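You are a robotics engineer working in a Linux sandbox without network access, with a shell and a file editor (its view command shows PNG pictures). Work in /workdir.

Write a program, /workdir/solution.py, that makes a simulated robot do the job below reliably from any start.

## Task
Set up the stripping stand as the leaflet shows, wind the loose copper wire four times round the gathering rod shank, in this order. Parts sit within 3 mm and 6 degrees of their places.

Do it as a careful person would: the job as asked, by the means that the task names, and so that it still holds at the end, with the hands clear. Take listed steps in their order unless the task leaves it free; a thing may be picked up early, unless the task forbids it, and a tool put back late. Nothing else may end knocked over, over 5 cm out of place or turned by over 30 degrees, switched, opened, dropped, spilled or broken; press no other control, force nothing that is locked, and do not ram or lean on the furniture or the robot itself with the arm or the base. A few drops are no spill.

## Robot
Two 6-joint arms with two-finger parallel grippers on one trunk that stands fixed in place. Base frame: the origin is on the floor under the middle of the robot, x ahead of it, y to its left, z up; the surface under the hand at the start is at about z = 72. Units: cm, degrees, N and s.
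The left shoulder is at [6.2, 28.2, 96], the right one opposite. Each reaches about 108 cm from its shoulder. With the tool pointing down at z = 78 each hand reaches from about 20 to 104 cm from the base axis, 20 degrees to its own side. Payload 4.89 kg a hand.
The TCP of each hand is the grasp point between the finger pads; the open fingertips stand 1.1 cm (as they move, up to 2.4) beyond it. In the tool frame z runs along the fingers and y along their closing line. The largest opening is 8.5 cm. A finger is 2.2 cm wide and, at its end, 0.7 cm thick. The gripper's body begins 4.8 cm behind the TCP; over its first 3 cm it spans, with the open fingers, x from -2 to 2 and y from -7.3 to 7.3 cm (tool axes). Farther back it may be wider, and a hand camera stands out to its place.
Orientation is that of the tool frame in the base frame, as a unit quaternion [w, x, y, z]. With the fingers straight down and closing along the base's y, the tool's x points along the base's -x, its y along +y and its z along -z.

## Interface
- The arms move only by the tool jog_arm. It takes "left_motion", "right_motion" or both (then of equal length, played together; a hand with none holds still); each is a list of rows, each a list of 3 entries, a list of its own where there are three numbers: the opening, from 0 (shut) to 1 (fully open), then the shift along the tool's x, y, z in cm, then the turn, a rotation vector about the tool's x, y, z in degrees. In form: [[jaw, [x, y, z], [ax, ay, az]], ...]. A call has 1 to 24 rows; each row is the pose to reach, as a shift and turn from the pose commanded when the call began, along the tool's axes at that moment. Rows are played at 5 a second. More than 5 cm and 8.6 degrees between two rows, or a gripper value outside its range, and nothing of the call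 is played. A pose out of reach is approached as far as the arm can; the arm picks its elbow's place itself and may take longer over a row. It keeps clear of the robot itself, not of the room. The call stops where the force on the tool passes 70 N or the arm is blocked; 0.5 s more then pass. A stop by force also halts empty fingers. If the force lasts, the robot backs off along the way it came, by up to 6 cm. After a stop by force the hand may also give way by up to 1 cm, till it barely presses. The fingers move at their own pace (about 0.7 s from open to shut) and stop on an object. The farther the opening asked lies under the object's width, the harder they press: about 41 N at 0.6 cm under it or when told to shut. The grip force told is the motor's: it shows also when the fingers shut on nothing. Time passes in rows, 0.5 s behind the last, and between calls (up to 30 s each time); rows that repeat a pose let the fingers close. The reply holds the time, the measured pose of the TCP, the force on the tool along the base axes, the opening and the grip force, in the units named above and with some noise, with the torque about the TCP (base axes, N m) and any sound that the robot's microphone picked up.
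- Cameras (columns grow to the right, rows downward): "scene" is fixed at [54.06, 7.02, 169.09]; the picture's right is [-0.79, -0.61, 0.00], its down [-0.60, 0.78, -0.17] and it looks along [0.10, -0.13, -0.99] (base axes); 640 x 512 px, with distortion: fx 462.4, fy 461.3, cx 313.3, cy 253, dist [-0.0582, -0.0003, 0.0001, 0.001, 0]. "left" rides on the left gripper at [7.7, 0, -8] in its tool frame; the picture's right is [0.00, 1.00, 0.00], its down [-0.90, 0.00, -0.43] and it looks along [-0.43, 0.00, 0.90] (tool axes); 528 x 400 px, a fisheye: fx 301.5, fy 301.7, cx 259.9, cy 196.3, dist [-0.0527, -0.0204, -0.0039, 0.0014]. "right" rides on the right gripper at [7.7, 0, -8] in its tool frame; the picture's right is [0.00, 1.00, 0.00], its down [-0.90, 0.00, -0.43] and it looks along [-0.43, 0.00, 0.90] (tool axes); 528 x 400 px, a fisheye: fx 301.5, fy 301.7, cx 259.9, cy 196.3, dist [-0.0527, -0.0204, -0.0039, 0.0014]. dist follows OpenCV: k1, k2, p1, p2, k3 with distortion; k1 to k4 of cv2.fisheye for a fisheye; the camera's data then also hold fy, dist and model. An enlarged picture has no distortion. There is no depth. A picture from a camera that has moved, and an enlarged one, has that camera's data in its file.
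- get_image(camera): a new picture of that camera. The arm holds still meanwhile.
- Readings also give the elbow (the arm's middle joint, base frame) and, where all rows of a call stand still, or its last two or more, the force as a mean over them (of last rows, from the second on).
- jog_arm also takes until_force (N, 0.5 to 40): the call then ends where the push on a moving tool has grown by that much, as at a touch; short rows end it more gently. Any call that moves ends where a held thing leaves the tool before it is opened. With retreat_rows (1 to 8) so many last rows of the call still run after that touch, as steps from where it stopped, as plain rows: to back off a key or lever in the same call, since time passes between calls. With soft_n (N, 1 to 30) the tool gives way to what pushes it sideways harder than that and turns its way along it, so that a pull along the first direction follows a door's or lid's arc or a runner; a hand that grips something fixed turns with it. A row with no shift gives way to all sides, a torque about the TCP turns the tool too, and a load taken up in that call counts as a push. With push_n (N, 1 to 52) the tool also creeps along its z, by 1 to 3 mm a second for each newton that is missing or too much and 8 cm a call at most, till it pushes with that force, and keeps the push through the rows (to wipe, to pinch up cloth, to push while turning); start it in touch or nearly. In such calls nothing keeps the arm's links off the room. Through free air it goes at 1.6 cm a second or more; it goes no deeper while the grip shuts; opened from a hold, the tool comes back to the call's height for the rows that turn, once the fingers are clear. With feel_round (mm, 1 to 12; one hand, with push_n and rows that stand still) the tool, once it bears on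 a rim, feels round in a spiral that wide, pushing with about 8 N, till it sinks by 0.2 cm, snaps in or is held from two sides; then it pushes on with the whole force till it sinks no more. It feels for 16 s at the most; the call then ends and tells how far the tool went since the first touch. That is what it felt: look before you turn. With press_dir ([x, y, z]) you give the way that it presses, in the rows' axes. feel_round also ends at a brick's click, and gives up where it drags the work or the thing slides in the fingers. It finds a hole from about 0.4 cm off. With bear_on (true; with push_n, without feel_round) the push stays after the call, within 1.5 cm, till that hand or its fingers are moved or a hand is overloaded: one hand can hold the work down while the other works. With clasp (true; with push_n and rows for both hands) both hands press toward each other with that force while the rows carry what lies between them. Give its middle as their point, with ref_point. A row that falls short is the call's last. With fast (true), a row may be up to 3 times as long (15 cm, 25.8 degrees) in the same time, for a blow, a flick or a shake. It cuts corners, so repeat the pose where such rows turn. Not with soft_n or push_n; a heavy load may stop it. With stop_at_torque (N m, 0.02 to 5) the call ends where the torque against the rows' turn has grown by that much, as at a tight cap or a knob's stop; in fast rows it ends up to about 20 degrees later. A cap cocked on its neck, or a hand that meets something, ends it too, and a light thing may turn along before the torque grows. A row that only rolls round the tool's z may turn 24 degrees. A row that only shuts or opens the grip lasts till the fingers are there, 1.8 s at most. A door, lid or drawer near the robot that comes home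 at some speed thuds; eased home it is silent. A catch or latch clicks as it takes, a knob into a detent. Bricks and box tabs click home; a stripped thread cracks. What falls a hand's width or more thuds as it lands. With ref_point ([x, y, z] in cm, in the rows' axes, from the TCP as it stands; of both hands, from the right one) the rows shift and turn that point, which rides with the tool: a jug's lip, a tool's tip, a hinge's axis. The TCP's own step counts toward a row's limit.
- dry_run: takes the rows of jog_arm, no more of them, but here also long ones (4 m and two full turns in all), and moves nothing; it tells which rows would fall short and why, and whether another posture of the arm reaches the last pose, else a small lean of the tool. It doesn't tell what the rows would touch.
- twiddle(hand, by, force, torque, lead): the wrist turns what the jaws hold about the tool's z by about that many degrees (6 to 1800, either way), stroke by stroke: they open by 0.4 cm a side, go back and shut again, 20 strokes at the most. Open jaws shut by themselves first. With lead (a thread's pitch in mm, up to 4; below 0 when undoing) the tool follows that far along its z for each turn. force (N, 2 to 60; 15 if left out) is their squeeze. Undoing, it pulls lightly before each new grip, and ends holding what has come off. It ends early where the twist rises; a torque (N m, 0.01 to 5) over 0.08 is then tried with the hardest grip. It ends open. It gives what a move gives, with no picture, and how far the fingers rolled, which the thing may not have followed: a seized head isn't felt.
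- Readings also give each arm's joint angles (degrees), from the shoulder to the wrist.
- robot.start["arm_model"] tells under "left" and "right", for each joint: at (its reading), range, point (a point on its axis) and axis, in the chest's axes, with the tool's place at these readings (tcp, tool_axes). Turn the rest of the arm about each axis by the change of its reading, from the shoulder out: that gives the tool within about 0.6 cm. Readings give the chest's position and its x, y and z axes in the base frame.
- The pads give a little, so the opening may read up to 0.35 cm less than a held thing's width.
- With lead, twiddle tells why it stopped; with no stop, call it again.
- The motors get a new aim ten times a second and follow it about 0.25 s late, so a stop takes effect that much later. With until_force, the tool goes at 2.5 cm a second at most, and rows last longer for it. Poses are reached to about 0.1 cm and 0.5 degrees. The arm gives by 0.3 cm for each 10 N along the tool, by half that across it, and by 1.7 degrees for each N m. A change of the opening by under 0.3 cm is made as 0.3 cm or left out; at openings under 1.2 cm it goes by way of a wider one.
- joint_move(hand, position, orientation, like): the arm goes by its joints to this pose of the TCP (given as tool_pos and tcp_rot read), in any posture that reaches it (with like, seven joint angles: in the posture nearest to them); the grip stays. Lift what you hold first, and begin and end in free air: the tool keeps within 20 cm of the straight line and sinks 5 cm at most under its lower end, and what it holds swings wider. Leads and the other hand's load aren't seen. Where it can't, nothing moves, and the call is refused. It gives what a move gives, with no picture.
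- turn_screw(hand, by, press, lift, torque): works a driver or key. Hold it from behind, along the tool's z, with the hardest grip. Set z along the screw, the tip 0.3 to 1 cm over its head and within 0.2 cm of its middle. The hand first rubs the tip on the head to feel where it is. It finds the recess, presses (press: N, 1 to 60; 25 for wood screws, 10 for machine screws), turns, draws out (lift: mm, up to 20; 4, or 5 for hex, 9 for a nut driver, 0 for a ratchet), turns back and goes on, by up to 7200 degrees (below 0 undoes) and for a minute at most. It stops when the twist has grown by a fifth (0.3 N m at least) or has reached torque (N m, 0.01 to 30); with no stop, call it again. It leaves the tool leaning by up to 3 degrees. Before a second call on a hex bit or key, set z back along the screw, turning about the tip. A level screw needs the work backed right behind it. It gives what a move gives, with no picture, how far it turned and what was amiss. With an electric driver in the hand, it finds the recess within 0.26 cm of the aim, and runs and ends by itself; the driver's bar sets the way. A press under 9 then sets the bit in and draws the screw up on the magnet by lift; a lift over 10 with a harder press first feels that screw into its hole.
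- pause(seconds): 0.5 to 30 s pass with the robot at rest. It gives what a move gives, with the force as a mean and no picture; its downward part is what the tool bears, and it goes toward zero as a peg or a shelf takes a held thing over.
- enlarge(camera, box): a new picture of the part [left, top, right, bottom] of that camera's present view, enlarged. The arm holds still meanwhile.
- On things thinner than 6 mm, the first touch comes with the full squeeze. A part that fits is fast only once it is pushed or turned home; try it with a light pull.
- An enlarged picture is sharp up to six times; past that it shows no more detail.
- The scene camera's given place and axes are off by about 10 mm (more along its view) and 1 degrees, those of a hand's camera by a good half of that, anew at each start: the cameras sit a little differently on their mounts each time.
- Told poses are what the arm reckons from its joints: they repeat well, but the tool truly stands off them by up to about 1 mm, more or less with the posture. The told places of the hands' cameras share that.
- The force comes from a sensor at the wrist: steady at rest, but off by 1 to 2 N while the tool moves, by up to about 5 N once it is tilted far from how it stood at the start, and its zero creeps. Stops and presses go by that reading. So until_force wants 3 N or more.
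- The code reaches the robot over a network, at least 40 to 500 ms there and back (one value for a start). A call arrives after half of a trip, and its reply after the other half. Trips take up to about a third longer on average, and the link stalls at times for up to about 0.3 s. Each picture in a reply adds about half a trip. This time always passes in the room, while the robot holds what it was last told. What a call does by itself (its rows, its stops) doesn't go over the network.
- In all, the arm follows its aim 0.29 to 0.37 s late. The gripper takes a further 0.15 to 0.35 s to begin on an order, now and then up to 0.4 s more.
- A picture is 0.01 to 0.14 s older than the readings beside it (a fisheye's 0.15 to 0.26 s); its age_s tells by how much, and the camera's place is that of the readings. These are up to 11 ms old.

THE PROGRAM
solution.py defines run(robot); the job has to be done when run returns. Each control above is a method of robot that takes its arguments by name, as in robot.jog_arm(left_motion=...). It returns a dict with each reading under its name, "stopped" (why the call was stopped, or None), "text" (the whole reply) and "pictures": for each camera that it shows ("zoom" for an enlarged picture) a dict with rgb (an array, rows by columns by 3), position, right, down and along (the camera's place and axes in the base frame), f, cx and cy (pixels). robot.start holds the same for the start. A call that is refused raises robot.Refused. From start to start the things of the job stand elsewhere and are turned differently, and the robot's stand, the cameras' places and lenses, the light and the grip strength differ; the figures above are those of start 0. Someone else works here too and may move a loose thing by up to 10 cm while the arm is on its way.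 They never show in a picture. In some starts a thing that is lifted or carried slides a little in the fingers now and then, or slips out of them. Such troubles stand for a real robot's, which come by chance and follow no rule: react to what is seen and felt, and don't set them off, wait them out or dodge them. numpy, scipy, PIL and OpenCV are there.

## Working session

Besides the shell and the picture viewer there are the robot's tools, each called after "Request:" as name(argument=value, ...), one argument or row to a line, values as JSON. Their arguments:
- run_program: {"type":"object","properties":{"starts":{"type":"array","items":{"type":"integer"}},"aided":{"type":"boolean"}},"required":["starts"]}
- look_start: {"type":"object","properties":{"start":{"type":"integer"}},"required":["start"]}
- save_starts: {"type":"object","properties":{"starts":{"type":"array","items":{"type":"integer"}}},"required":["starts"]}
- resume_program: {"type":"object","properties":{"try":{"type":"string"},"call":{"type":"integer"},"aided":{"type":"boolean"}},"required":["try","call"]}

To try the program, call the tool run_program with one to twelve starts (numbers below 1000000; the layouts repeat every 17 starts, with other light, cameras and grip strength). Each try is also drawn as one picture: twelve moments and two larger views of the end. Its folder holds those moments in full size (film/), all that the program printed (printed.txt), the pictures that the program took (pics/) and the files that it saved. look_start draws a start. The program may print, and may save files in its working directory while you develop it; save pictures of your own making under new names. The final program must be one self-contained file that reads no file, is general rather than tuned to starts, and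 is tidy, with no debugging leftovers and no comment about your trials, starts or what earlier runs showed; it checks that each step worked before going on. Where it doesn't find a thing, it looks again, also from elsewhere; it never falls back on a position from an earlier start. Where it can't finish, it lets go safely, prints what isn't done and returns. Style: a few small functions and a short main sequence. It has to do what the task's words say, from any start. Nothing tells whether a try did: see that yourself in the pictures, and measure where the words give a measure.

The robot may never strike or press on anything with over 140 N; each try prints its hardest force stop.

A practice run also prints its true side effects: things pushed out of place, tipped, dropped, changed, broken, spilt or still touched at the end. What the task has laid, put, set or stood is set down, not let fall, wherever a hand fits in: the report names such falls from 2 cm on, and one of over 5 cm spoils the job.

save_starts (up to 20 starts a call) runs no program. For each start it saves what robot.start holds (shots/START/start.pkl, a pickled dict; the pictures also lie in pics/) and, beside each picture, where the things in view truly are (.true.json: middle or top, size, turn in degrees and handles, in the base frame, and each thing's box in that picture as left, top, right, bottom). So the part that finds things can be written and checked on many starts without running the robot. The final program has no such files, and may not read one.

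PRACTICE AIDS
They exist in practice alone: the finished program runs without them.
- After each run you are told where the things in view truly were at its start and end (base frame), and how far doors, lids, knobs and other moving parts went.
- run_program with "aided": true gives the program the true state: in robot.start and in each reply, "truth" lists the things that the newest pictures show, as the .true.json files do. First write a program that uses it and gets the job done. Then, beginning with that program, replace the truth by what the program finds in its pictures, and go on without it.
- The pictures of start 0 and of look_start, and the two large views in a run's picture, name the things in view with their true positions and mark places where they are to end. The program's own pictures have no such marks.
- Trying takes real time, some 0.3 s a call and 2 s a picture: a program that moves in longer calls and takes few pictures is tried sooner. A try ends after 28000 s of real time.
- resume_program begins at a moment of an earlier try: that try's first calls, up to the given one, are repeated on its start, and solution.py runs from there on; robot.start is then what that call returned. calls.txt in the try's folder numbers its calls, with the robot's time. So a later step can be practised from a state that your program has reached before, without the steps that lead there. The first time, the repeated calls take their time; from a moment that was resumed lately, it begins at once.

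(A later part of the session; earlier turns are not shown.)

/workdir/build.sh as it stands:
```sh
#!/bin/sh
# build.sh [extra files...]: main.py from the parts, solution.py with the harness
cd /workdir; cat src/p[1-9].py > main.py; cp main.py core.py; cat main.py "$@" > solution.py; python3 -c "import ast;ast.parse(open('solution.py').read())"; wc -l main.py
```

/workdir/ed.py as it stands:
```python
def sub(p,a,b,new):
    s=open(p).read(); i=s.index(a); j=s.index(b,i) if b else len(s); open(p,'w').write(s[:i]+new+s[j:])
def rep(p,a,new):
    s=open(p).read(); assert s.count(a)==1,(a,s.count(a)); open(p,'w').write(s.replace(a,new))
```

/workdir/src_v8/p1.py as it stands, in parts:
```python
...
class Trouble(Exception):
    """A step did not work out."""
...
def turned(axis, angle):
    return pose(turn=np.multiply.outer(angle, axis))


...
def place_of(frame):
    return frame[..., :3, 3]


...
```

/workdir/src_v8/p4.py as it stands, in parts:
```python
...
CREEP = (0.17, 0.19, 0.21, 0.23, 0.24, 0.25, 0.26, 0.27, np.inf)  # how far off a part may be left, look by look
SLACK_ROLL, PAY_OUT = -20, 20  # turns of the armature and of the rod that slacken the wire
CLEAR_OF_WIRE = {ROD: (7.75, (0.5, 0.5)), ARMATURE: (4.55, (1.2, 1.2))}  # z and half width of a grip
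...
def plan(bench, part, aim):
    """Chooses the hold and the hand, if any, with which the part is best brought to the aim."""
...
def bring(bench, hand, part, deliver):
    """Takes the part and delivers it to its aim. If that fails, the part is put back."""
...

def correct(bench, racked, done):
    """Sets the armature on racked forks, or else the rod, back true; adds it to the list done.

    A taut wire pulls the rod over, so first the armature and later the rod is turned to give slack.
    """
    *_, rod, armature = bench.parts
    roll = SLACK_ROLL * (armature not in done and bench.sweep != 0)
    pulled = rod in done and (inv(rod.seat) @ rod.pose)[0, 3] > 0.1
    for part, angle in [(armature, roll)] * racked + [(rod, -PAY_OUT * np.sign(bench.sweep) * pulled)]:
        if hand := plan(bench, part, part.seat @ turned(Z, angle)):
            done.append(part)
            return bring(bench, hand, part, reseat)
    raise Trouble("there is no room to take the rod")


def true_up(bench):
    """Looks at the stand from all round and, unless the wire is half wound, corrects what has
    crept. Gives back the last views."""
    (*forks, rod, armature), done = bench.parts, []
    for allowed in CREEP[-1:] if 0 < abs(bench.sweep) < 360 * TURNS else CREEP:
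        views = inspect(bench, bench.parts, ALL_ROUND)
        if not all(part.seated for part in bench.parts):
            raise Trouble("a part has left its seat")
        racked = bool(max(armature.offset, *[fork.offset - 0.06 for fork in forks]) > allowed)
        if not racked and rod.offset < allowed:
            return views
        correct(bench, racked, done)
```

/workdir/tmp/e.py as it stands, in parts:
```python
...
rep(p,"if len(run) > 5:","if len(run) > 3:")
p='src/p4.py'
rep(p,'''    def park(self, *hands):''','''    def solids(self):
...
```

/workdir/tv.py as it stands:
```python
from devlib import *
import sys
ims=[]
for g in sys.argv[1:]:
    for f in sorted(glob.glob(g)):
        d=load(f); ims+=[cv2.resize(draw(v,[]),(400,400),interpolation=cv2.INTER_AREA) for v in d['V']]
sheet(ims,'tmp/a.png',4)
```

View /workdir/tmp/a.png

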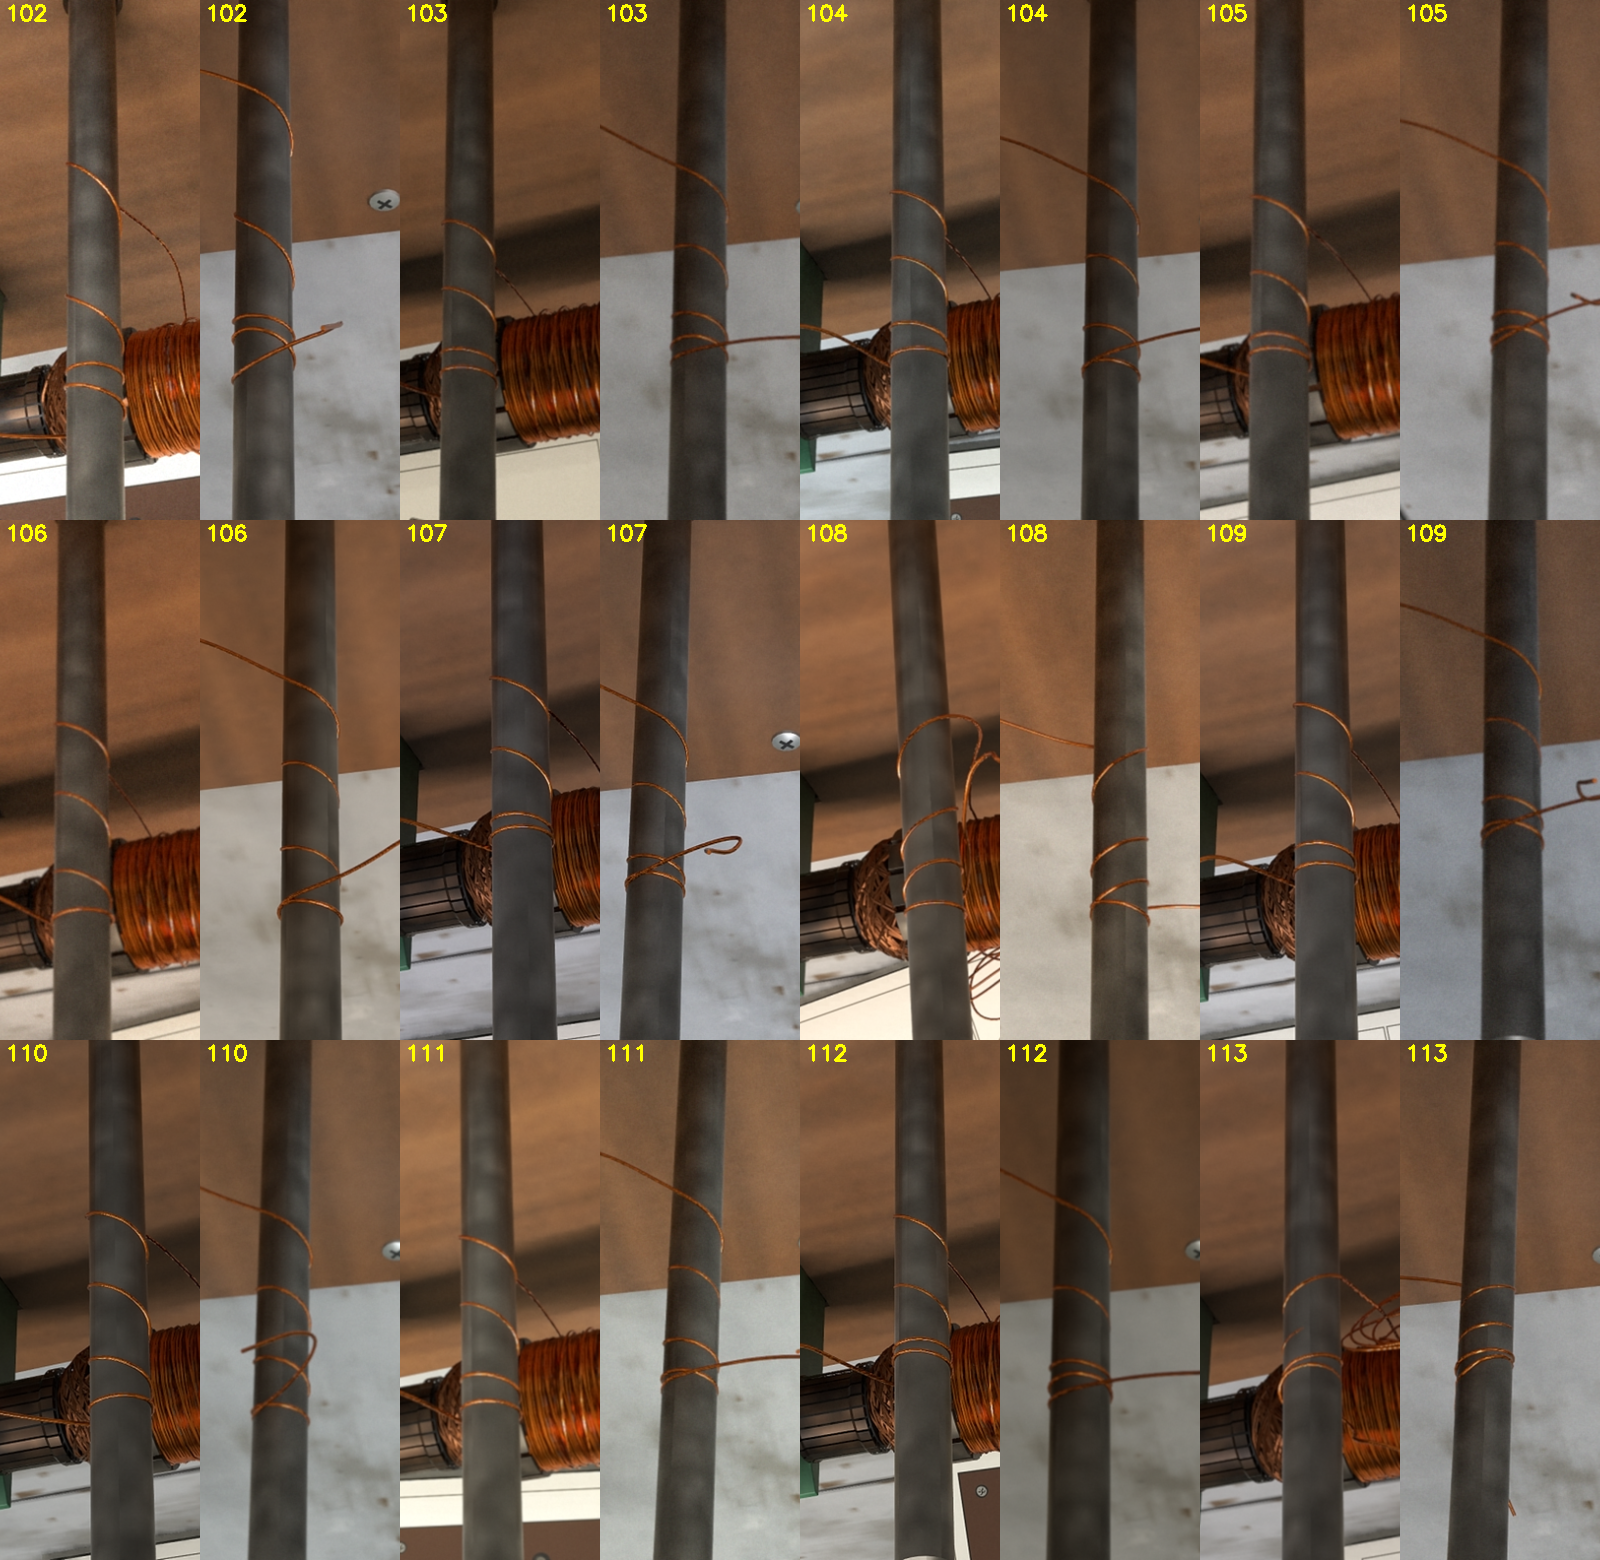

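```bash
cd /workdir && python3 - <<'E'
from ed import *
p='src/p4.py'
sub(p,'def correct(','def true_up(','''def correct(bench, racked, done):
    """Sets the armature on racked forks, or else the rod, back true; adds it to the list done.

    A wound wire pulls the rod over, so first the armature and later the rod is turned to ease it.
    """
    *_, rod, armature = bench.parts
    ahead, aside, _ = place_of(inv(rod.seat) @ rod.pose)
    roll = -EASING * (armature not in done)
    twist = EASING * np.clip(5 * (aside - np.sign(bench.sweep) * ahead), -1, 1) * (rod in done)
    for part, angle in [(armature, roll)] * racked + [(rod, twist)]:
        if hand := plan(bench, part, part.seat @ turned(Z, angle * (bench.sweep != 0))):
            done.append(part)
            return bring(bench, hand, part, reseat)
    raise Trouble("there is no room to take the rod")


''')
rep(p,"SLACK_ROLL, PAY_OUT = -20, 20  # turns of the armature and of the rod that slacken the wire","EASING = 20  # how far the armature or the rod is turned to ease the wire")
E
./build.sh harness.py tmp/snip.py
```

```text
1205 main.py
```

Request:
run_program(
  starts=[114,115,116,117,118,119,120,121,122,123,124,125],
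)

```text
start 114: the program ran to its end; ended at 831 s after 291 calls; force stops 0; side effects: none; picture: runs/055_start114/film.png
truly, at the start (base frame, cm): stand fork middle [62.1, -16.3, 77.2], turned -83.0 degrees; stand fork middle [62.7, -21.3, 77.2], turned -83.0 degrees; gathering rod middle [83.0, 23.7, 80.5], turned -79.0 degrees; scorched armature middle [72.3, 26.0, 73.8], turned -88.0 degrees; loose copper wire middle [70.3, 26.6, 73.4]; gathering rod shank top [83.0, 23.7, 80.5], turned -86.0 degrees; slotted block middle [62.4, -18.8, 73.1], turned -83.0 degrees; rod block middle [83.0, 23.7, 73.4], turned -79.0 degrees
truly, at the end (base frame, cm): stand fork middle [77.3, 5.8, 77.0], turned -90.0 degrees; stand fork middle [77.3, -5.8, 77.0], turned -90.0 degrees; gathering rod middle [68.8, 0.9, 80.6], turned -78.0 degrees; scorched armature middle [77.3, 0.4, 79.6], turned -90.0 degrees; loose copper wire middle [74.6, 1.0, 80.6]; gathering rod shank top [68.8, 0.9, 80.6], turned -22.0 degrees; slotted block middle [62.4, -18.8, 73.1], turned -84.0 degrees
[145|387] * seen 0.13,0.04 0.10,0.05 0.02,0.03 -0.00,0.02
[145|387] * trace25 len 18.25 sweep -21..-280 tip [ 1.2  6.9 -2.9]
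[151|418] * drawn start -277 loose 11.4 -> [-277.3   16.2] [-0.2, -2.5, -0.8]
[193|587] * seen 0.13,0.10 0.02,-0.10 0.34,0.14 -0.12,-0.31
[222|658] * seen 0.10,-0.02 0.08,0.05 0.29,0.28 -0.04,-0.07
[251|724] * seen 0.10,-0.01 0.06,0.05 0.31,0.20 -0.03,-0.08
[280|791] * seen 0.12,-0.02 0.07,0.06 0.06,-0.04 -0.06,-0.08
[280|791] * trace35 len 4.0 sweep -1561..-1555 tip [-1.7 -3.6  5.5]
The stand is set up and the wire is wound.
[291|831] end real 1041s pictures 91

start 115: the program ran to its end; ended at 671 s after 232 calls; force stops 0; side effects: none; picture: runs/055_start115/film.png
truly, at the start (base frame, cm): stand fork middle [61.7, -25.0, 77.2], turned -104.0 degrees; stand fork middle [60.5, -29.9, 77.2], turned -104.0 degrees; gathering rod middle [85.3, 9.8, 80.5], turned -81.0 degrees; scorched armature middle [67.7, 21.2, 73.8], turned -77.0 degrees; loose copper wire middle [65.7, 21.4, 73.4]; gathering rod shank top [85.3, 9.8, 80.5], turned -86.0 degrees; slotted block middle [61.1, -27.5, 73.1], turned -104.0 degrees; rod block middle [85.3, 9.8, 73.4], turned -81.0 degrees
truly, at the end (base frame, cm): stand fork middle [72.3, 0.8, 77.0], turned -90.0 degrees; stand fork middle [72.3, -10.8, 77.0], turned -90.0 degrees; gathering rod middle [63.9, -4.0, 80.6], turned -70.0 degrees; scorched armature middle [72.3, -4.5, 79.6], turned -90.0 degrees; loose copper wire middle [69.7, -4.1, 80.6]; gathering rod shank top [63.9, -4.0, 80.6], turned 9.0 degrees; slotted block middle [61.1, -27.4, 73.1], turned -104.0 degrees
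[143|362] * seen 0.08,-0.08 0.06,-0.03 0.01,0.03 0.04,0.04
[143|362] * trace25 len 18.25 sweep -21..-279 tip [ 1.1  6.9 -2.8]
[148|387] * drawn start -277 loose 11.4 -> [-276.9   16.3] [-1.3, -1.9, -0.9]
[191|560] * seen 0.10,0.14 0.04,-0.14 0.32,0.08 -0.10,-0.31
[221|632] * seen 0.06,-0.10 0.03,0.04 0.17,0.04 -0.02,0.02
[221|632] * trace33 len 3.75 sweep -1571..-1568 tip [-2.5 -3.2  5.3]
The stand is set up and the wire is wound.
[232|671] end real 909s pictures 73

start 116: the program ran to its end; ended at 923 s after 309 calls; force stops 0; side effects: none; picture: runs/055_start116/film.png
truly, at the start (base frame, cm): stand fork middle [74.7, -28.2, 77.2], turned -63.0 degrees; stand fork middle [77.0, -32.6, 77.2], turned -63.0 degrees; gathering rod middle [90.8, 8.7, 80.5], turned -129.0 degrees; scorched armature middle [64.5, 12.1, 73.8], turned -115.0 degrees; loose copper wire middle [63.1, 13.5, 73.4]; gathering rod shank top [90.8, 8.7, 80.5], turned -135.0 degrees; slotted block middle [75.9, -30.4, 73.1], turned -63.0 degrees
truly, at the end (base frame, cm): stand fork middle [77.3, -10.9, 77.0], turned -90.0 degrees; stand fork middle [77.3, 0.8, 77.0], turned -90.0 degrees; gathering rod middle [83.7, 12.0, 74.2], turned -116.0 degrees; scorched armature middle [64.5, 12.1, 73.8], turned -115.0 degrees; loose copper wire middle [63.1, 13.5, 73.4]; gathering rod shank top [83.7, 12.0, 74.2], turned 166.0 degrees; slotted block middle [75.9, -30.4, 73.1], turned -63.0 degrees
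[35|110]    ! stopped in row 4 (right hand): the held thing left the tool; the commanded pose is now the measured one []
Trouble: the right arm was stopped on its way.
[109|314]    ! stopped in row 5 (left hand): the held thing left the tool; the commanded pose is now the measured one []
Trouble: the left arm was stopped on its way.
Trouble: the rod did not go into its seat.
Trouble: the rod is not where it was seen.
Trouble: the left camera has no free place to look from.
Trouble: the left camera has no free place to look from.
Trouble: the rod has been moved.
Trouble: the rod is not where it was seen.
Trouble: the left camera has no free place to look from.
Trouble: the left camera has no free place to look from.
Trouble: the rod is not where it was seen.
Trouble: the rod is not where it was seen.
Not done: the rod is not seated, the armature is not seated, the wire is not wound.
[309|923] end real 952s pictures 108

start 117: the program ran to its end; ended at 779 s after 262 calls; force stops 0; side effects: none; picture: runs/055_start117/film.png
truly, at the start (base frame, cm): stand fork middle [76.1, -17.4, 77.2], turned -117.0 degrees; stand fork middle [73.8, -21.8, 77.2], turned -117.0 degrees; gathering rod middle [84.0, 23.2, 80.5], turned -95.0 degrees; scorched armature middle [75.8, 21.8, 73.8], turned -85.0 degrees; loose copper wire middle [73.9, 22.3, 73.4]; gathering rod shank top [84.0, 23.2, 80.5], turned 180.0 degrees; slotted block middle [75.0, -19.6, 73.1], turned -117.0 degrees; rod block middle [84.0, 23.2, 73.4], turned -95.0 degrees
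truly, at the end (base frame, cm): stand fork middle [77.3, 5.8, 77.0], turned -90.0 degrees; stand fork middle [77.3, -5.9, 77.0], turned -90.0 degrees; gathering rod middle [68.8, 1.0, 80.6], turned -117.0 degrees; scorched armature middle [77.3, 0.5, 79.6], turned -90.0 degrees; loose copper wire middle [74.6, 0.8, 80.5]; gathering rod shank top [68.8, 1.0, 80.6], turned 6.0 degrees
[144|393] * seen 0.12,-0.07 0.03,-0.05 0.03,0.03 -0.04,-0.13
[144|393] * trace25 len 17.5 sweep -23..-278 tip [ 0.9  6.6 -3.4]
[151|425] * drawn start -274 loose 10.6 -> [-274.1   16.3] [1.4, -1.6, -0.5]
[193|597] * seen 0.08,0.10 0.07,-0.17 0.29,0.24 -0.01,-0.32
[222|670] * seen 0.08,-0.09 0.01,-0.03 0.31,0.28 -0.01,-0.00
[251|738] * seen 0.05,-0.08 0.03,-0.03 0.06,0.01 -0.02,-0.01
[251|738] * trace34 len 5.25 sweep -1549..-1576 tip [-3.1 -3.   6.1]
The stand is set up and the wire is wound.
[262|779] end real 997s pictures 82

start 118: the program ran to its end; ended at 689 s after 232 calls; force stops 0; side effects: none; picture: runs/055_start118/film.png
truly, at the start (base frame, cm): stand fork middle [69.5, -21.4, 77.2], turned -106.0 degrees; stand fork middle [68.2, -26.3, 77.2], turned -106.0 degrees; gathering rod middle [87.2, 13.0, 80.5], turned -82.0 degrees; scorched armature middle [76.6, 19.2, 73.8], turned -87.0 degrees; loose copper wire middle [74.6, 19.8, 73.4]; gathering rod shank top [87.2, 13.0, 80.5], turned -86.0 degrees; slotted block middle [68.8, -23.8, 73.1], turned -106.0 degrees; rod block middle [87.2, 13.0, 73.4], turned -82.0 degrees
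truly, at the end (base frame, cm): stand fork middle [82.3, 0.8, 77.0], turned -90.0 degrees; stand fork middle [82.3, -10.8, 77.0], turned -90.0 degrees; gathering rod middle [73.8, -4.0, 80.6], turned -74.0 degrees; scorched armature middle [82.3, -4.5, 79.6], turned -90.0 degrees; loose copper wire middle [79.6, -4.1, 80.6]; gathering rod shank top [73.8, -4.0, 80.6], turned 5.0 degrees; slotted block middle [68.8, -23.9, 73.1], turned -106.0 degrees
[143|372] * seen 0.07,0.01 0.06,-0.04 0.02,0.05 -0.04,0.04
[143|372] * trace25 len 17.75 sweep -21..-278 tip [ 1.   6.9 -3.4]
[148|399] * drawn start -275 loose 11.0 -> [-275.2   16.3] [-0.5, -1.7, -0.4]
[191|574] * seen 0.06,0.10 -0.02,-0.16 0.31,0.07 -0.00,-0.29
[221|648] * seen 0.05,-0.00 0.05,0.05 0.03,0.02 -0.06,0.02
[221|648] * trace33 len 4.5 sweep -1558..-1570 tip [-2.7 -3.3  6.2]
The stand is set up and the wire is wound.
[232|689] end real 924s pictures 73

start 119: the program ran to its end; ended at 907 s after 290 calls; force stops 0; side effects: none; picture: runs/055_start119/film.png
truly, at the start (base frame, cm): stand fork middle [70.8, -25.5, 77.2], turned -56.0 degrees; stand fork middle [73.6, -29.6, 77.2], turned -56.0 degrees; gathering rod middle [86.5, 11.1, 80.5], turned -105.0 degrees; scorched armature middle [70.3, 22.6, 73.8], turned -63.0 degrees; loose copper wire middle [68.3, 22.3, 73.4]; gathering rod shank top [86.5, 11.1, 80.5], turned 180.0 degrees; slotted block middle [72.2, -27.6, 73.1], turned -56.0 degrees; rod block middle [86.5, 11.1, 73.4], turned -105.0 degrees
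truly, at the end (base frame, cm): stand fork middle [77.3, 0.8, 77.0], turned -90.0 degrees; stand fork middle [77.3, -10.9, 77.0], turned -90.0 degrees; gathering rod middle [68.8, -4.0, 80.6], turned -74.0 degrees; scorched armature middle [77.3, -4.5, 79.6], turned -90.0 degrees; loose copper wire middle [74.7, -3.8, 80.6]; gathering rod shank top [68.8, -4.0, 80.6], turned 8.0 degrees; slotted block middle [72.3, -27.7, 73.1], turned -56.0 degrees
[143|412] * seen 0.11,-0.02 0.09,-0.04 -0.02,-0.00 -0.05,0.06
[143|412] * trace25 len 18.0 sweep -21..-279 tip [ 1.2  7.  -3. ]
[148|440] * drawn start -276 loose 11.3 -> [-276.2   16.4] [0.2, -1.5, -1.1]
[191|626] * seen 0.09,0.12 0.07,-0.13 0.28,0.06 -0.14,-0.31
[221|708] * seen 0.11,-0.07 0.07,0.02 0.23,0.05 -0.03,0.02
[250|785] * seen 0.10,-0.10 0.08,-0.01 0.22,-0.05 -0.03,0.03
[279|862] * seen 0.08,-0.07 0.09,-0.02 0.03,0.01 -0.02,0.01
[279|862] * trace35 len 4.5 sweep -1542..-1543 tip [-0.9 -4.1  5.4]
The stand is set up and the wire is wound.
[290|906] end real 1104s pictures 91

start 120: the program ran to its end; ended at 739 s after 236 calls; force stops 0; side effects: none; picture: runs/055_start120/film.png
truly, at the start (base frame, cm): stand fork middle [68.5, -27.3, 77.2], turned -68.0 degrees; stand fork middle [70.4, -31.9, 77.2], turned -68.0 degrees; gathering rod middle [80.2, 9.3, 80.5], turned -95.0 degrees; scorched armature middle [62.6, 14.3, 73.8], turned -107.0 degrees; loose copper wire middle [61.0, 15.5, 73.4]; gathering rod shank top [80.2, 9.3, 80.5], turned -95.0 degrees; slotted block middle [69.4, -29.6, 73.1], turned -68.0 degrees; rod block middle [80.2, 9.3, 73.4], turned -95.0 degrees
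truly, at the end (base frame, cm): stand fork middle [72.3, -4.2, 77.0], turned -90.0 degrees; stand fork middle [72.3, -15.8, 77.0], turned -90.0 degrees; gathering rod middle [63.9, -9.0, 80.6], turned -119.0 degrees; scorched armature middle [72.3, -9.5, 79.6], turned -91.0 degrees; loose copper wire middle [69.7, -9.1, 80.6]; gathering rod shank top [63.9, -9.0, 80.6], turned 4.0 degrees; slotted block middle [69.4, -29.6, 73.1], turned -68.0 degrees
[147|411] * seen 0.09,0.03 0.06,0.05 0.01,0.02 -0.11,0.03
[147|411] * trace25 len 18.0 sweep -21..-278 tip [ 1.   6.9 -2.9]
[152|437] * drawn start -275 loose 11.3 -> [-275.1   16.3] [-1.0, -0.9, -0.9]
[195|619] * seen 0.07,0.11 0.07,-0.10 0.24,0.02 -0.13,-0.31
[225|697] * seen 0.05,0.02 0.07,0.07 0.13,0.05 -0.06,-0.03
[225|697] * trace33 len 4.25 sweep -1557..-1565 tip [-2.3 -3.4  5.7]
The stand is set up and the wire is wound.
[236|739] end real 999s pictures 73

start 121: the program ran to its end; ended at 679 s after 233 calls; force stops 0; side effects: none; picture: runs/055_start121/film.png
truly, at the start (base frame, cm): stand fork middle [84.4, -24.7, 77.2], turned -95.0 degrees; stand fork middle [84.0, -29.7, 77.2], turned -95.0 degrees; gathering rod middle [87.3, 14.4, 80.5], turned -124.0 degrees; scorched armature middle [64.5, 16.3, 73.8], turned -102.0 degrees; loose copper wire middle [62.8, 17.4, 73.4]; gathering rod shank top [87.3, 14.4, 80.5], turned -104.0 degrees; slotted block middle [84.2, -27.2, 73.1], turned -95.0 degrees; rod block middle [87.3, 14.4, 73.4], turned -124.0 degrees
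truly, at the end (base frame, cm): stand fork middle [77.3, 0.9, 77.0], turned -90.0 degrees; stand fork middle [77.3, -10.9, 77.0], turned -91.0 degrees; gathering rod middle [68.8, -4.0, 80.5], turned -138.0 degrees; scorched armature middle [77.2, -4.4, 79.6], turned -91.0 degrees; loose copper wire middle [74.6, -4.1, 80.6]; gathering rod shank top [68.8, -4.0, 80.5], turned 16.0 degrees
[143|366] * seen 0.11,0.02 0.10,-0.04 0.01,-0.00 -0.06,0.03
[143|366] * trace25 len 18.0 sweep -21..-278 tip [ 1.   6.9 -2.8]
[149|394] * drawn start -276 loose 11.3 -> [-276.    16.3] [-0.6, -1.4, -0.4]
[192|567] * seen 0.07,0.06 0.10,-0.08 0.33,0.07 0.08,-0.17
[222|640] * seen 0.10,0.06 0.08,-0.01 0.02,-0.02 -0.07,0.07
[222|640] * trace33 len 4.0 sweep -1577..-1560 tip [-1.8 -3.2  5.6]
The stand is set up and the wire is wound.
[233|679] end real 945s pictures 73

start 122: the program ran to its end; ended at 829 s after 292 calls; force stops 0; side effects: none; picture: runs/055_start122/film.png
truly, at the start (base frame, cm): stand fork middle [80.0, -14.1, 77.2], turned -106.0 degrees; stand fork middle [78.7, -18.9, 77.2], turned -106.0 degrees; gathering rod middle [82.1, 26.4, 80.5], turned -122.0 degrees; scorched armature middle [61.7, 23.1, 73.8], turned -179.0 degrees; loose copper wire middle [62.4, 25.0, 73.4]; gathering rod shank top [82.1, 26.4, 80.5], turned -117.0 degrees; rod block middle [82.1, 26.4, 73.4], turned -122.0 degrees
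truly, at the end (base frame, cm): stand fork middle [72.3, 10.8, 77.0], turned -90.0 degrees; stand fork middle [72.3, -0.9, 77.0], turned -90.0 degrees; gathering rod middle [63.8, 5.9, 80.6], turned -104.0 degrees; scorched armature middle [72.2, 5.4, 79.6], turned -90.0 degrees; loose copper wire middle [69.7, 5.9, 80.5]; gathering rod shank top [63.8, 5.9, 80.6], turned -11.0 degrees
[145|380] * seen 0.09,0.01 0.11,0.02 0.02,0.04 -0.06,-0.01
[145|380] * trace25 len 18.0 sweep -22..-279 tip [ 1.1  6.9 -2.8]
[151|410] * drawn start -276 loose 11.2 -> [-276.1   16.3] [-0.1, -2.1, -0.7]
[193|581] * seen 0.06,0.07 0.09,-0.17 0.26,0.28 0.05,-0.31
[223|655] * seen 0.09,-0.01 0.07,-0.01 0.28,0.30 -0.09,-0.05
[252|722] * seen 0.08,-0.05 0.07,-0.01 0.24,0.23 -0.09,-0.04
[281|789] * seen 0.09,0.01 0.09,-0.01 0.05,-0.03 -0.09,-0.06
[281|789] * trace35 len 3.75 sweep -1552..-1562 tip [-2.1 -3.4  5.4]
The stand is set up and the wire is wound.
[292|829] end real 1027s pictures 91

start 123: the program ran to its end; ended at 883 s after 296 calls; force stops 0; side effects: none; picture: runs/055_start123/film.png
truly, at the start (base frame, cm): stand fork middle [88.3, -21.6, 77.2], turned -121.0 degrees; stand fork middle [85.7, -25.9, 77.2], turned -121.0 degrees; gathering rod middle [93.2, 23.4, 80.5], turned -78.0 degrees; scorched armature middle [74.2, 19.4, 73.8], turned -141.0 degrees; loose copper wire middle [73.5, 21.3, 73.4]; gathering rod shank top [93.2, 23.4, 80.5], turned -69.0 degrees; rod block middle [93.2, 23.4, 73.4], turned -78.0 degrees
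truly, at the end (base frame, cm): stand fork middle [87.3, -5.9, 77.0], turned -90.0 degrees; stand fork middle [87.3, 5.9, 77.0], turned 90.0 degrees; gathering rod middle [78.8, 1.0, 80.6], turned -90.0 degrees; scorched armature middle [87.2, 0.5, 79.6], turned -90.0 degrees; loose copper wire middle [84.6, 0.8, 80.7]; gathering rod shank top [78.8, 1.0, 80.6], turned 75.0 degrees
[35|103]    ! stopped in row 17 (right hand): the held thing left the tool; the commanded pose is now the measured one ['heard: thud']
Trouble: the right arm was stopped on its way.
[172|473] * seen 0.12,-0.01 0.06,0.04 0.02,-0.02 0.01,-0.02
[172|473] * trace31 len 18.0 sweep -21..-280 tip [ 1.2  6.9 -2.7]
[178|504] * drawn start -277 loose 11.2 -> [-277.1   16.2] [0.3, -1.3, -0.9]
[222|682] * seen 0.05,0.04 0.06,-0.12 0.34,0.05 0.07,-0.24
[254|764] * seen 0.02,0.07 0.02,0.02 0.27,0.21 -0.08,-0.03
[285|842] * seen 0.04,0.06 0.06,0.04 0.07,0.03 -0.07,-0.03
[285|842] * trace40 len 3.75 sweep -1594..-1581 tip [-2.9 -2.3  5.7]
The stand is set up and the wire is wound.
[296|883] end real 1043s pictures 89

start 124: the program ran to its end; ended at 894 s after 289 calls; force stops 0; side effects: none; picture: runs/055_start124/film.png
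truly, at the start (base frame, cm): stand fork middle [85.5, -19.1, 77.2], turned -87.0 degrees; stand fork middle [85.7, -24.1, 77.2], turned -87.0 degrees; gathering rod middle [83.8, 24.7, 80.5], turned -76.0 degrees; scorched armature middle [90.9, 6.4, 73.8], turned -138.0 degrees; loose copper wire middle [90.1, 8.3, 73.4]; gathering rod shank top [83.8, 24.7, 80.5], turned 0.0 degrees; rod block middle [83.8, 24.7, 73.4], turned -76.0 degrees
truly, at the end (base frame, cm): stand fork middle [77.3, 5.8, 77.0], turned -90.0 degrees; stand fork middle [77.3, -5.9, 77.0], turned -90.0 degrees; gathering rod middle [68.8, 0.9, 80.6], turned -71.0 degrees; scorched armature middle [77.2, 0.4, 79.6], turned -90.0 degrees; loose copper wire middle [74.7, 1.2, 80.6]; gathering rod shank top [68.8, 0.9, 80.6], turned -25.0 degrees
[143|408] * seen 0.13,-0.08 0.06,0.01 0.03,-0.01 -0.01,-0.08
[143|408] * trace25 len 18.25 sweep -22..-279 tip [ 1.1  6.8 -2.9]
[149|440] * drawn start -276 loose 11.4 -> [-276.4   16.4] [0.3, -1.7, -0.8]
[191|622] * seen 0.03,0.10 0.07,-0.12 0.26,0.23 0.01,-0.24
[220|701] * seen 0.01,-0.01 0.01,-0.01 0.27,0.20 -0.08,-0.11
[249|776] * seen 0.06,-0.08 0.04,-0.05 0.25,0.09 -0.07,-0.11
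[278|850] * seen 0.08,-0.15 0.05,0.00 0.03,-0.07 -0.09,-0.12
[278|850] * trace35 len 3.75 sweep -1534..-1550 tip [-1.3 -3.8  5.8]
The stand is set up and the wire is wound.
[289|894] end real 1073s pictures 91

start 125: the program ran to its end; ended at 1413 s after 552 calls; force stops 0; side effects: none; picture: runs/055_start125/film.png
truly, at the start (base frame, cm): stand fork middle [59.1, -19.2, 77.2], turned -58.0 degrees; stand fork middle [61.7, -23.4, 77.2], turned -58.0 degrees; gathering rod middle [83.2, 17.9, 80.5], turned -80.0 degrees; scorched armature middle [67.5, 17.2, 73.8], turned 21.0 degrees; loose copper wire middle [67.5, 17.5, 73.9]; gathering rod shank top [83.2, 17.9, 80.5], turned -76.0 degrees; slotted block middle [60.4, -21.3, 73.1], turned -58.0 degrees; rod block middle [83.2, 17.9, 73.4], turned -80.0 degrees; leaflet middle [104.7, -9.5, 85.3], turned -71.0 degrees
truly, at the end (base frame, cm): stand fork middle [77.3, 5.8, 77.0], turned -90.0 degrees; stand fork middle [77.3, -5.9, 77.0], turned -90.0 degrees; gathering rod middle [68.6, 1.0, 80.6], turned 68.0 degrees; scorched armature middle [77.3, 0.4, 79.6], turned -89.0 degrees; loose copper wire middle [73.7, 1.4, 81.6]; gathering rod shank top [68.6, 1.0, 80.6], turned 169.0 degrees; slotted block middle [60.4, -21.3, 73.1], turned -58.0 degrees
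Trouble: the rod did not go into its seat.
Trouble: the rod has been moved.
[186|446]    ! stopped in row 5 (left hand): the held thing left the tool; the commanded pose is now the measured one []
Trouble: the left arm was stopped on its way.
[209|506]    ! stopped in row 3 (left hand): the held thing left the tool; the commanded pose is now the measured one []
Trouble: the left arm was stopped on its way.
[266|642] * seen 0.12,0.00 0.09,0.04 0.04,0.05 -0.03,0.03
[266|642] * trace57 len 16.75 sweep -29..32 tip [ 9.6  6.1 -1.1]
[273|679] * drawn start 42 loose 7.0 -> [110.    8.9] [-0.1, -0.8, 1.2]
[295|724] * seen 0.07,0.01 0.09,-0.08 0.04,0.04 -0.04,-0.26
[324|791] * seen 0.04,0.00 0.07,0.00 0.04,0.06 -0.08,-0.14
[344|844] * trace59 len 25.5 sweep -22..78 tip [ 2.1 10.   6.7]
[352|876] * drawn start 81 loose 18.7 -> [200.   17.3] [-0.5, -1.1, 1.0]
[396|1051] * seen 0.07,0.13 0.10,-0.10 -0.04,0.05 -0.09,-0.32
[425|1119] * seen 0.04,-0.01 0.08,0.01 -0.34,-0.06 -0.04,-0.04
[454|1182] * seen 0.08,-0.01 0.07,-0.03 -0.31,-0.04 -0.02,-0.14
[483|1244] * seen 0.08,-0.04 0.09,-0.08 -0.24,-0.07 0.00,-0.18
[512|1307] * seen 0.06,-0.01 0.11,-0.11 -0.25,-0.02 0.02,-0.26
[541|1375] * seen 0.09,-0.02 0.08,0.00 -0.22,0.04 0.03,-0.09
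[541|1375] * trace72 len 4.0 sweep 1577..1572 tip [-3.2  3.5  4.7]
The stand is set up and the wire is wound.
[552|1413] end real 1683s pictures 181
```

```bash
cd /workdir; sed -n '/seat rod/,$p' runs/055_start116/log.txt | cut -c1-170
```

```text
[97|284] ===== seat rod
[102|298] search21 rod 0.60 [90.82  8.64 80.54] z [-0.  0.  1.] 
[102|298] plan left w 1.0 pick yaw -10 lean [-1. -6.  0.] place yaw -25 lean [-3. -5.  0.] 0.4s
[104|304]   fit22 rod [0.69] moved [0.19 0.05 0.01] [-0.2 -2.7 -0.1] 
[106|310]   feel left short 0.05 [0.3, -0.3, 0.6] 2.09
[109|314]    ! stopped in row 5 (left hand): the held thing left the tool; the commanded pose is now the measured one []
[120|338] search23 rod 0.68 [90.81  8.45 80.55] z [-0. -0.  1.] 
[120|338] search24 armature 0.71 [64.63 12.14 73.9 ] z [-0.43 -0.9  -0.  ] 
[120|338] ===== seat rod
[125|364] search25 rod 0.58 [90.74  8.67 80.53] z [-0.  0.  1.] 
[125|364] plan left w 1.0 pick yaw -17 lean [-2. -6.  0.] place yaw -25 lean [-3. -5.  0.] 0.4s
[127|369]   fit26 rod [0.65] moved [0.17 0.01 0.01] [-0.9 -2.9  0.1] 
[129|375]   feel left short 0.03 [0.3, -0.1, 0.8] 2.13
[135|387]   fit27 rod [0.55 0.67] moved [ 0.07  0.02 -0.27] [0.1 0.2 0. ] 
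[135|387]   fit28 rod [0.63 0.64] moved [ 0.14 -0.02 -0.51] [0.7 1.4 0. ] 
[137|393]   feel left short 2.11 [0.2, 0.4, 0.5] 0.95
[140|395]   fit29 rod [0.65 0.7 ] moved [ 0.02 -0.   -0.32] [-0.  -0.1 -0. ] 
[140|395]   fit30 rod [0.65 0.69] moved [ 0.01 -0.   -0.31] [-0.1 -0.2 -0. ] 
[142|401]   feel left short 1.80 [1.2, 0.0, 1.1] 0.95
[145|403]   fit31 rod [0.67 0.7 ] moved [-0.03 -0.06 -0.01] [ 0.  0. -0.] 
[145|403]   fit32 rod [0.67 0.7 ] moved [-0.04 -0.06  0.  ] [-0. -0.  0.] 
[147|409]   feel left short 1.81 [0.1, -0.3, 0.4] 0.95
[150|412]   fit33 rod [0.65 0.72] moved [-0.01  0.05 -0.13] [-0.1 -0.2 -0. ] 
[150|412]   fit34 rod [0.66 0.72] moved [-0.04  0.08 -0.05] [-0.3 -0.6 -0. ] 
[152|418]   feel left short 1.76 [0.3, -1.5, 0.6] 0.95
[155|420]   fit35 rod [0.67 0.69] moved [ 0.05 -0.03 -0.03] [0.1 0.3 0. ] 
[155|420]   fit36 rod [0.66 0.68] moved [ 0.08 -0.07  0.05] [0.5 1.1 0. ] 
[157|426]   feel left short 1.72 [0.9, 0.4, 0.9] 0.95
[160|428]   fit37 rod [0.66 0.68] moved [0.08 0.   0.11] [-0.3 -0.6 -0. ] 
[160|428]   fit38 rod [0.65 0.69] moved [ 0.1  -0.03  0.06] [-0.1 -0.2 -0. ] 
[162|434]   feel left short 1.78 [0.8, -0.4, 0.3] 0.95
[165|436]   fit39 rod [0.64 0.69] moved [-0.12  0.    0.13] [ 0.4  0.9 -0. ] 
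[165|436]   fit40 rod [0.64 0.67] moved [-0.13  0.03  0.14] [ 0.3  0.6 -0. ] 
[167|442]   feel left short 1.92 [0.4, -0.7, 0.1] 0.95
[170|445]   fit41 rod [0.65 0.7 ] moved [ 0.    0.02 -0.12] [-0.2 -0.4 -0. ] 
[170|445]   fit42 rod [0.65 0.69] moved [-0.01  0.03 -0.11] [-0.2 -0.5 -0. ] 
[172|449]   feel left short 3.57 [0.2, -0.6, -0.7] 0.95
[173|449]    push: None time_s: 468.0 | left_tool_pos: [68.32, -3.8, 86.9] | left_tcp_rot: [0.063, 0.213, 0.975, -0.015] | left_wrist_force: [-0.9, -0.7, 7.4] | left_mean
[178|482]   feel left short 17.02 [1.0, 0.2, 0.8] 0.95
[189|505] search43 rod 0.34 [62.86  7.07 80.55] z [ 0. -0.  1.] 
[189|505] search44 armature 0.73 [64.63 12.13 73.9 ] z [-0.43 -0.9  -0.  ] 
[189|505] ===== seat rod
[194|530] search45 rod 0.23 [66.95  9.77 72.48] z [-0.18 -0.98 -0.01] 
[203|552] search46 rod 0.58 [107.37   5.92  77.66] z [-0.77 -0.3   0.57] 
[203|552] search47 armature 0.73 [64.64 12.07 73.89] z [-0.44 -0.9   0.01] 
[203|552] ===== seat rod
[213|587] search48 rod 0.48 [103.43  -1.1   78.09] z [0.04 0.93 0.36] 
[213|587] search49 armature 0.73 [64.63 12.12 73.9 ] z [-0.43 -0.9   0.  ] 
[213|587] ===== seat rod
[223|622] search50 rod 0.50 [83.77 11.96 74.04] z [ 0.95 -0.23  0.23] 
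[223|622] search51 armature 0.72 [64.63 12.1  73.91] z [-0.43 -0.9   0.01] 
[223|622] ===== seat rod
[228|647] search52 rod 0.52 [83.6  12.04 74.22] z [ 0.95 -0.23  0.22] 
[228|647] plan right w 1.0 pick yaw 165 lean [ -6. -49.   0.] place yaw 20 lean [ 18. -51.   0.] 0.5s
[232|664]   fit53 rod [0.24] moved [-0.1   0.16  0.  ] [ 0.3  0.6 -1.3] 
[245|696] search54 rod 0.54 [83.88 11.9  74.05] z [ 0.95 -0.24  0.22] 
[245|696] search55 armature 0.73 [64.63 12.07 73.86] z [-0.43 -0.9   0.  ] 
[245|696] ===== seat rod
[250|722] search56 rod 0.39 [83.68 12.2  74.61] z [ 0.95 -0.26  0.17] 
[259|745] search57 rod 0.46 [102.92  -3.32  77.68] z [0.06 0.94 0.34] 
[259|745] search58 armature 0.72 [64.63 12.11 73.87] z [-0.43 -0.9   0.01] 
[259|745] ===== seat rod
[269|780] search59 rod 0.48 [102.83  -3.38  77.73] z [0.08 0.94 0.33] 
[269|780] search60 armature 0.73 [64.63 12.09 73.92] z [-0.43 -0.9   0.01] 
[269|780] ===== seat rod
[279|816] search61 rod 0.33 [66.74  9.39 72.5 ] z [-0.19 -0.98  0.01] 
[279|816] search62 armature 0.72 [64.62 12.07 73.92] z [-0.43 -0.9  -0.01] 
[279|816] ===== seat rod
[284|841] search63 rod 0.29 [69.27  8.66 75.13] z [ 0.95 -0.3  -0.01] 
[293|863] search64 rod 0.36 [65.69  9.89 80.55] z [-0.  0.  1.] 
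[293|863] search65 armature 0.73 [64.65 12.16 73.88] z [-0.43 -0.9   0.  ] 
[293|863] ===== seat rod
[298|887] search66 rod 0.30 [69.05  9.01 78.31] z [0.9  0.21 0.38] 
[309|923] end real 952s pictures 108
```

```bash
cd /workdir && cat ts.py; python3 tv.py runs/055_start116/f043_search.pkl runs/055_start116/f050_search.pkl runs/055_start116/f052_search.pkl runs/055_start116/f053_refine.pkl runs/055_start116/f056_search.pkl; sed -n '/seat rod/,/seat armature/p' runs/055_start125/log.txt | cut -c1-140 | grep -v "fit.*\] moved" 
```

```text
from devlib import *
import sys
NAMES = {'fork': 'stand fork', 'rod': 'gathering rod', 'armature': 'scorched armature'}
def cases():
    for f in sorted(glob.glob('runs/*/f*search.pkl')):
        try: d=pickle.load(open(f,'rb'))
        except Exception as e: continue
        if d['kind'] not in NAMES: continue
        tr=[t for v in d['views'][::-1] for t in (v[3] or []) if t['name']==NAMES[d['kind']]]
        if not tr: continue
        yield f,d,tr
if __name__=='__main__':
    out=[]
    for f,d,tr in cases():
        t=min(tr,key=lambda t:norm(place_of(d['T'])-t['centre']))
        z=t['centre'][2]; usual={'fork':77.2,'rod':80.5,'armature':73.8}[d['kind']]
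        out.append((f,d['kind'],abs(z-usual)>.15,len(d['views']),t['centre'],t.get('yaw'),t.get('tilt'),round(float(norm(place_of(d['T'])-t['centre'])),1)))
    pickle.dump(out,open('tmp/cases.pkl','wb'))
    print(len(out))
    seen=set()
    for o in out:
        k=(o[0][:16],o[1],tuple(o[4]))
        if (o[2] or o[7]>.6) and k not in seen: seen.add(k); print(o[0][5:21],*o[1:])
[72|188] ===== seat rod
[77|201] search15 rod 0.69 [83.21 17.9  80.55] z [-0.01  0.    1.  ] 
[77|201] plan left w 1.0 pick yaw -10 lean [-0. -0.  0.] place yaw -20 lean [ 0.  0. -0.] 0.5s
[81|212]   feel left short 0.05 [0.3, 0.6, 0.9] 2.11
[104|242]   feel left short 0.04 [2.3, 2.6, 0.4] 0.99
[109|250]   feel left short 0.02 [2.8, 2.5, -1.7] 0.99
[117|268]   feel left short 5.10 [2.1, 1.1, 0.7] 0.99
[128|289] search33 rod 0.69 [90.35 18.68 72.37] z [-0.98  0.18  0.03] 
[128|289] search34 armature 0.77 [67.4 17.4 73.8] z [0.93 0.37 0.  ] 
[128|289] ===== seat rod
[133|312] search35 rod 0.57 [90.71 18.52 72.06] z [-0.98  0.2   0.  ] 
[133|312] no plan
[133|312] plan left w 1.0 pick yaw -11 lean [ 4. -1.  0.] place yaw 0 lean [ 5. -0.  0.] 0.4s
[146|340] search37 rod 0.65 [90.56 18.66 72.29] z [ 0.98 -0.18 -0.03] 
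[146|340] search38 armature 0.77 [67.42 17.33 73.72] z [0.93 0.37 0.  ] 
[146|340] ===== seat rod
[151|364] search39 rod 0.43 [90.64 18.78 72.73] z [-0.97  0.24  0.05] 
[151|364] plan left w 1.0 pick yaw -14 lean [ -8. -26.   0.] place yaw 40 lean [-39.  46.   0.] 0.7s
[155|375]   feel left short 0.06 [-3.0, -1.3, 2.3] 2.08
[167|401]   feel left short 1.43 [1.7, 1.3, 1.1] 0.96
[175|421] ===== seat armature
```

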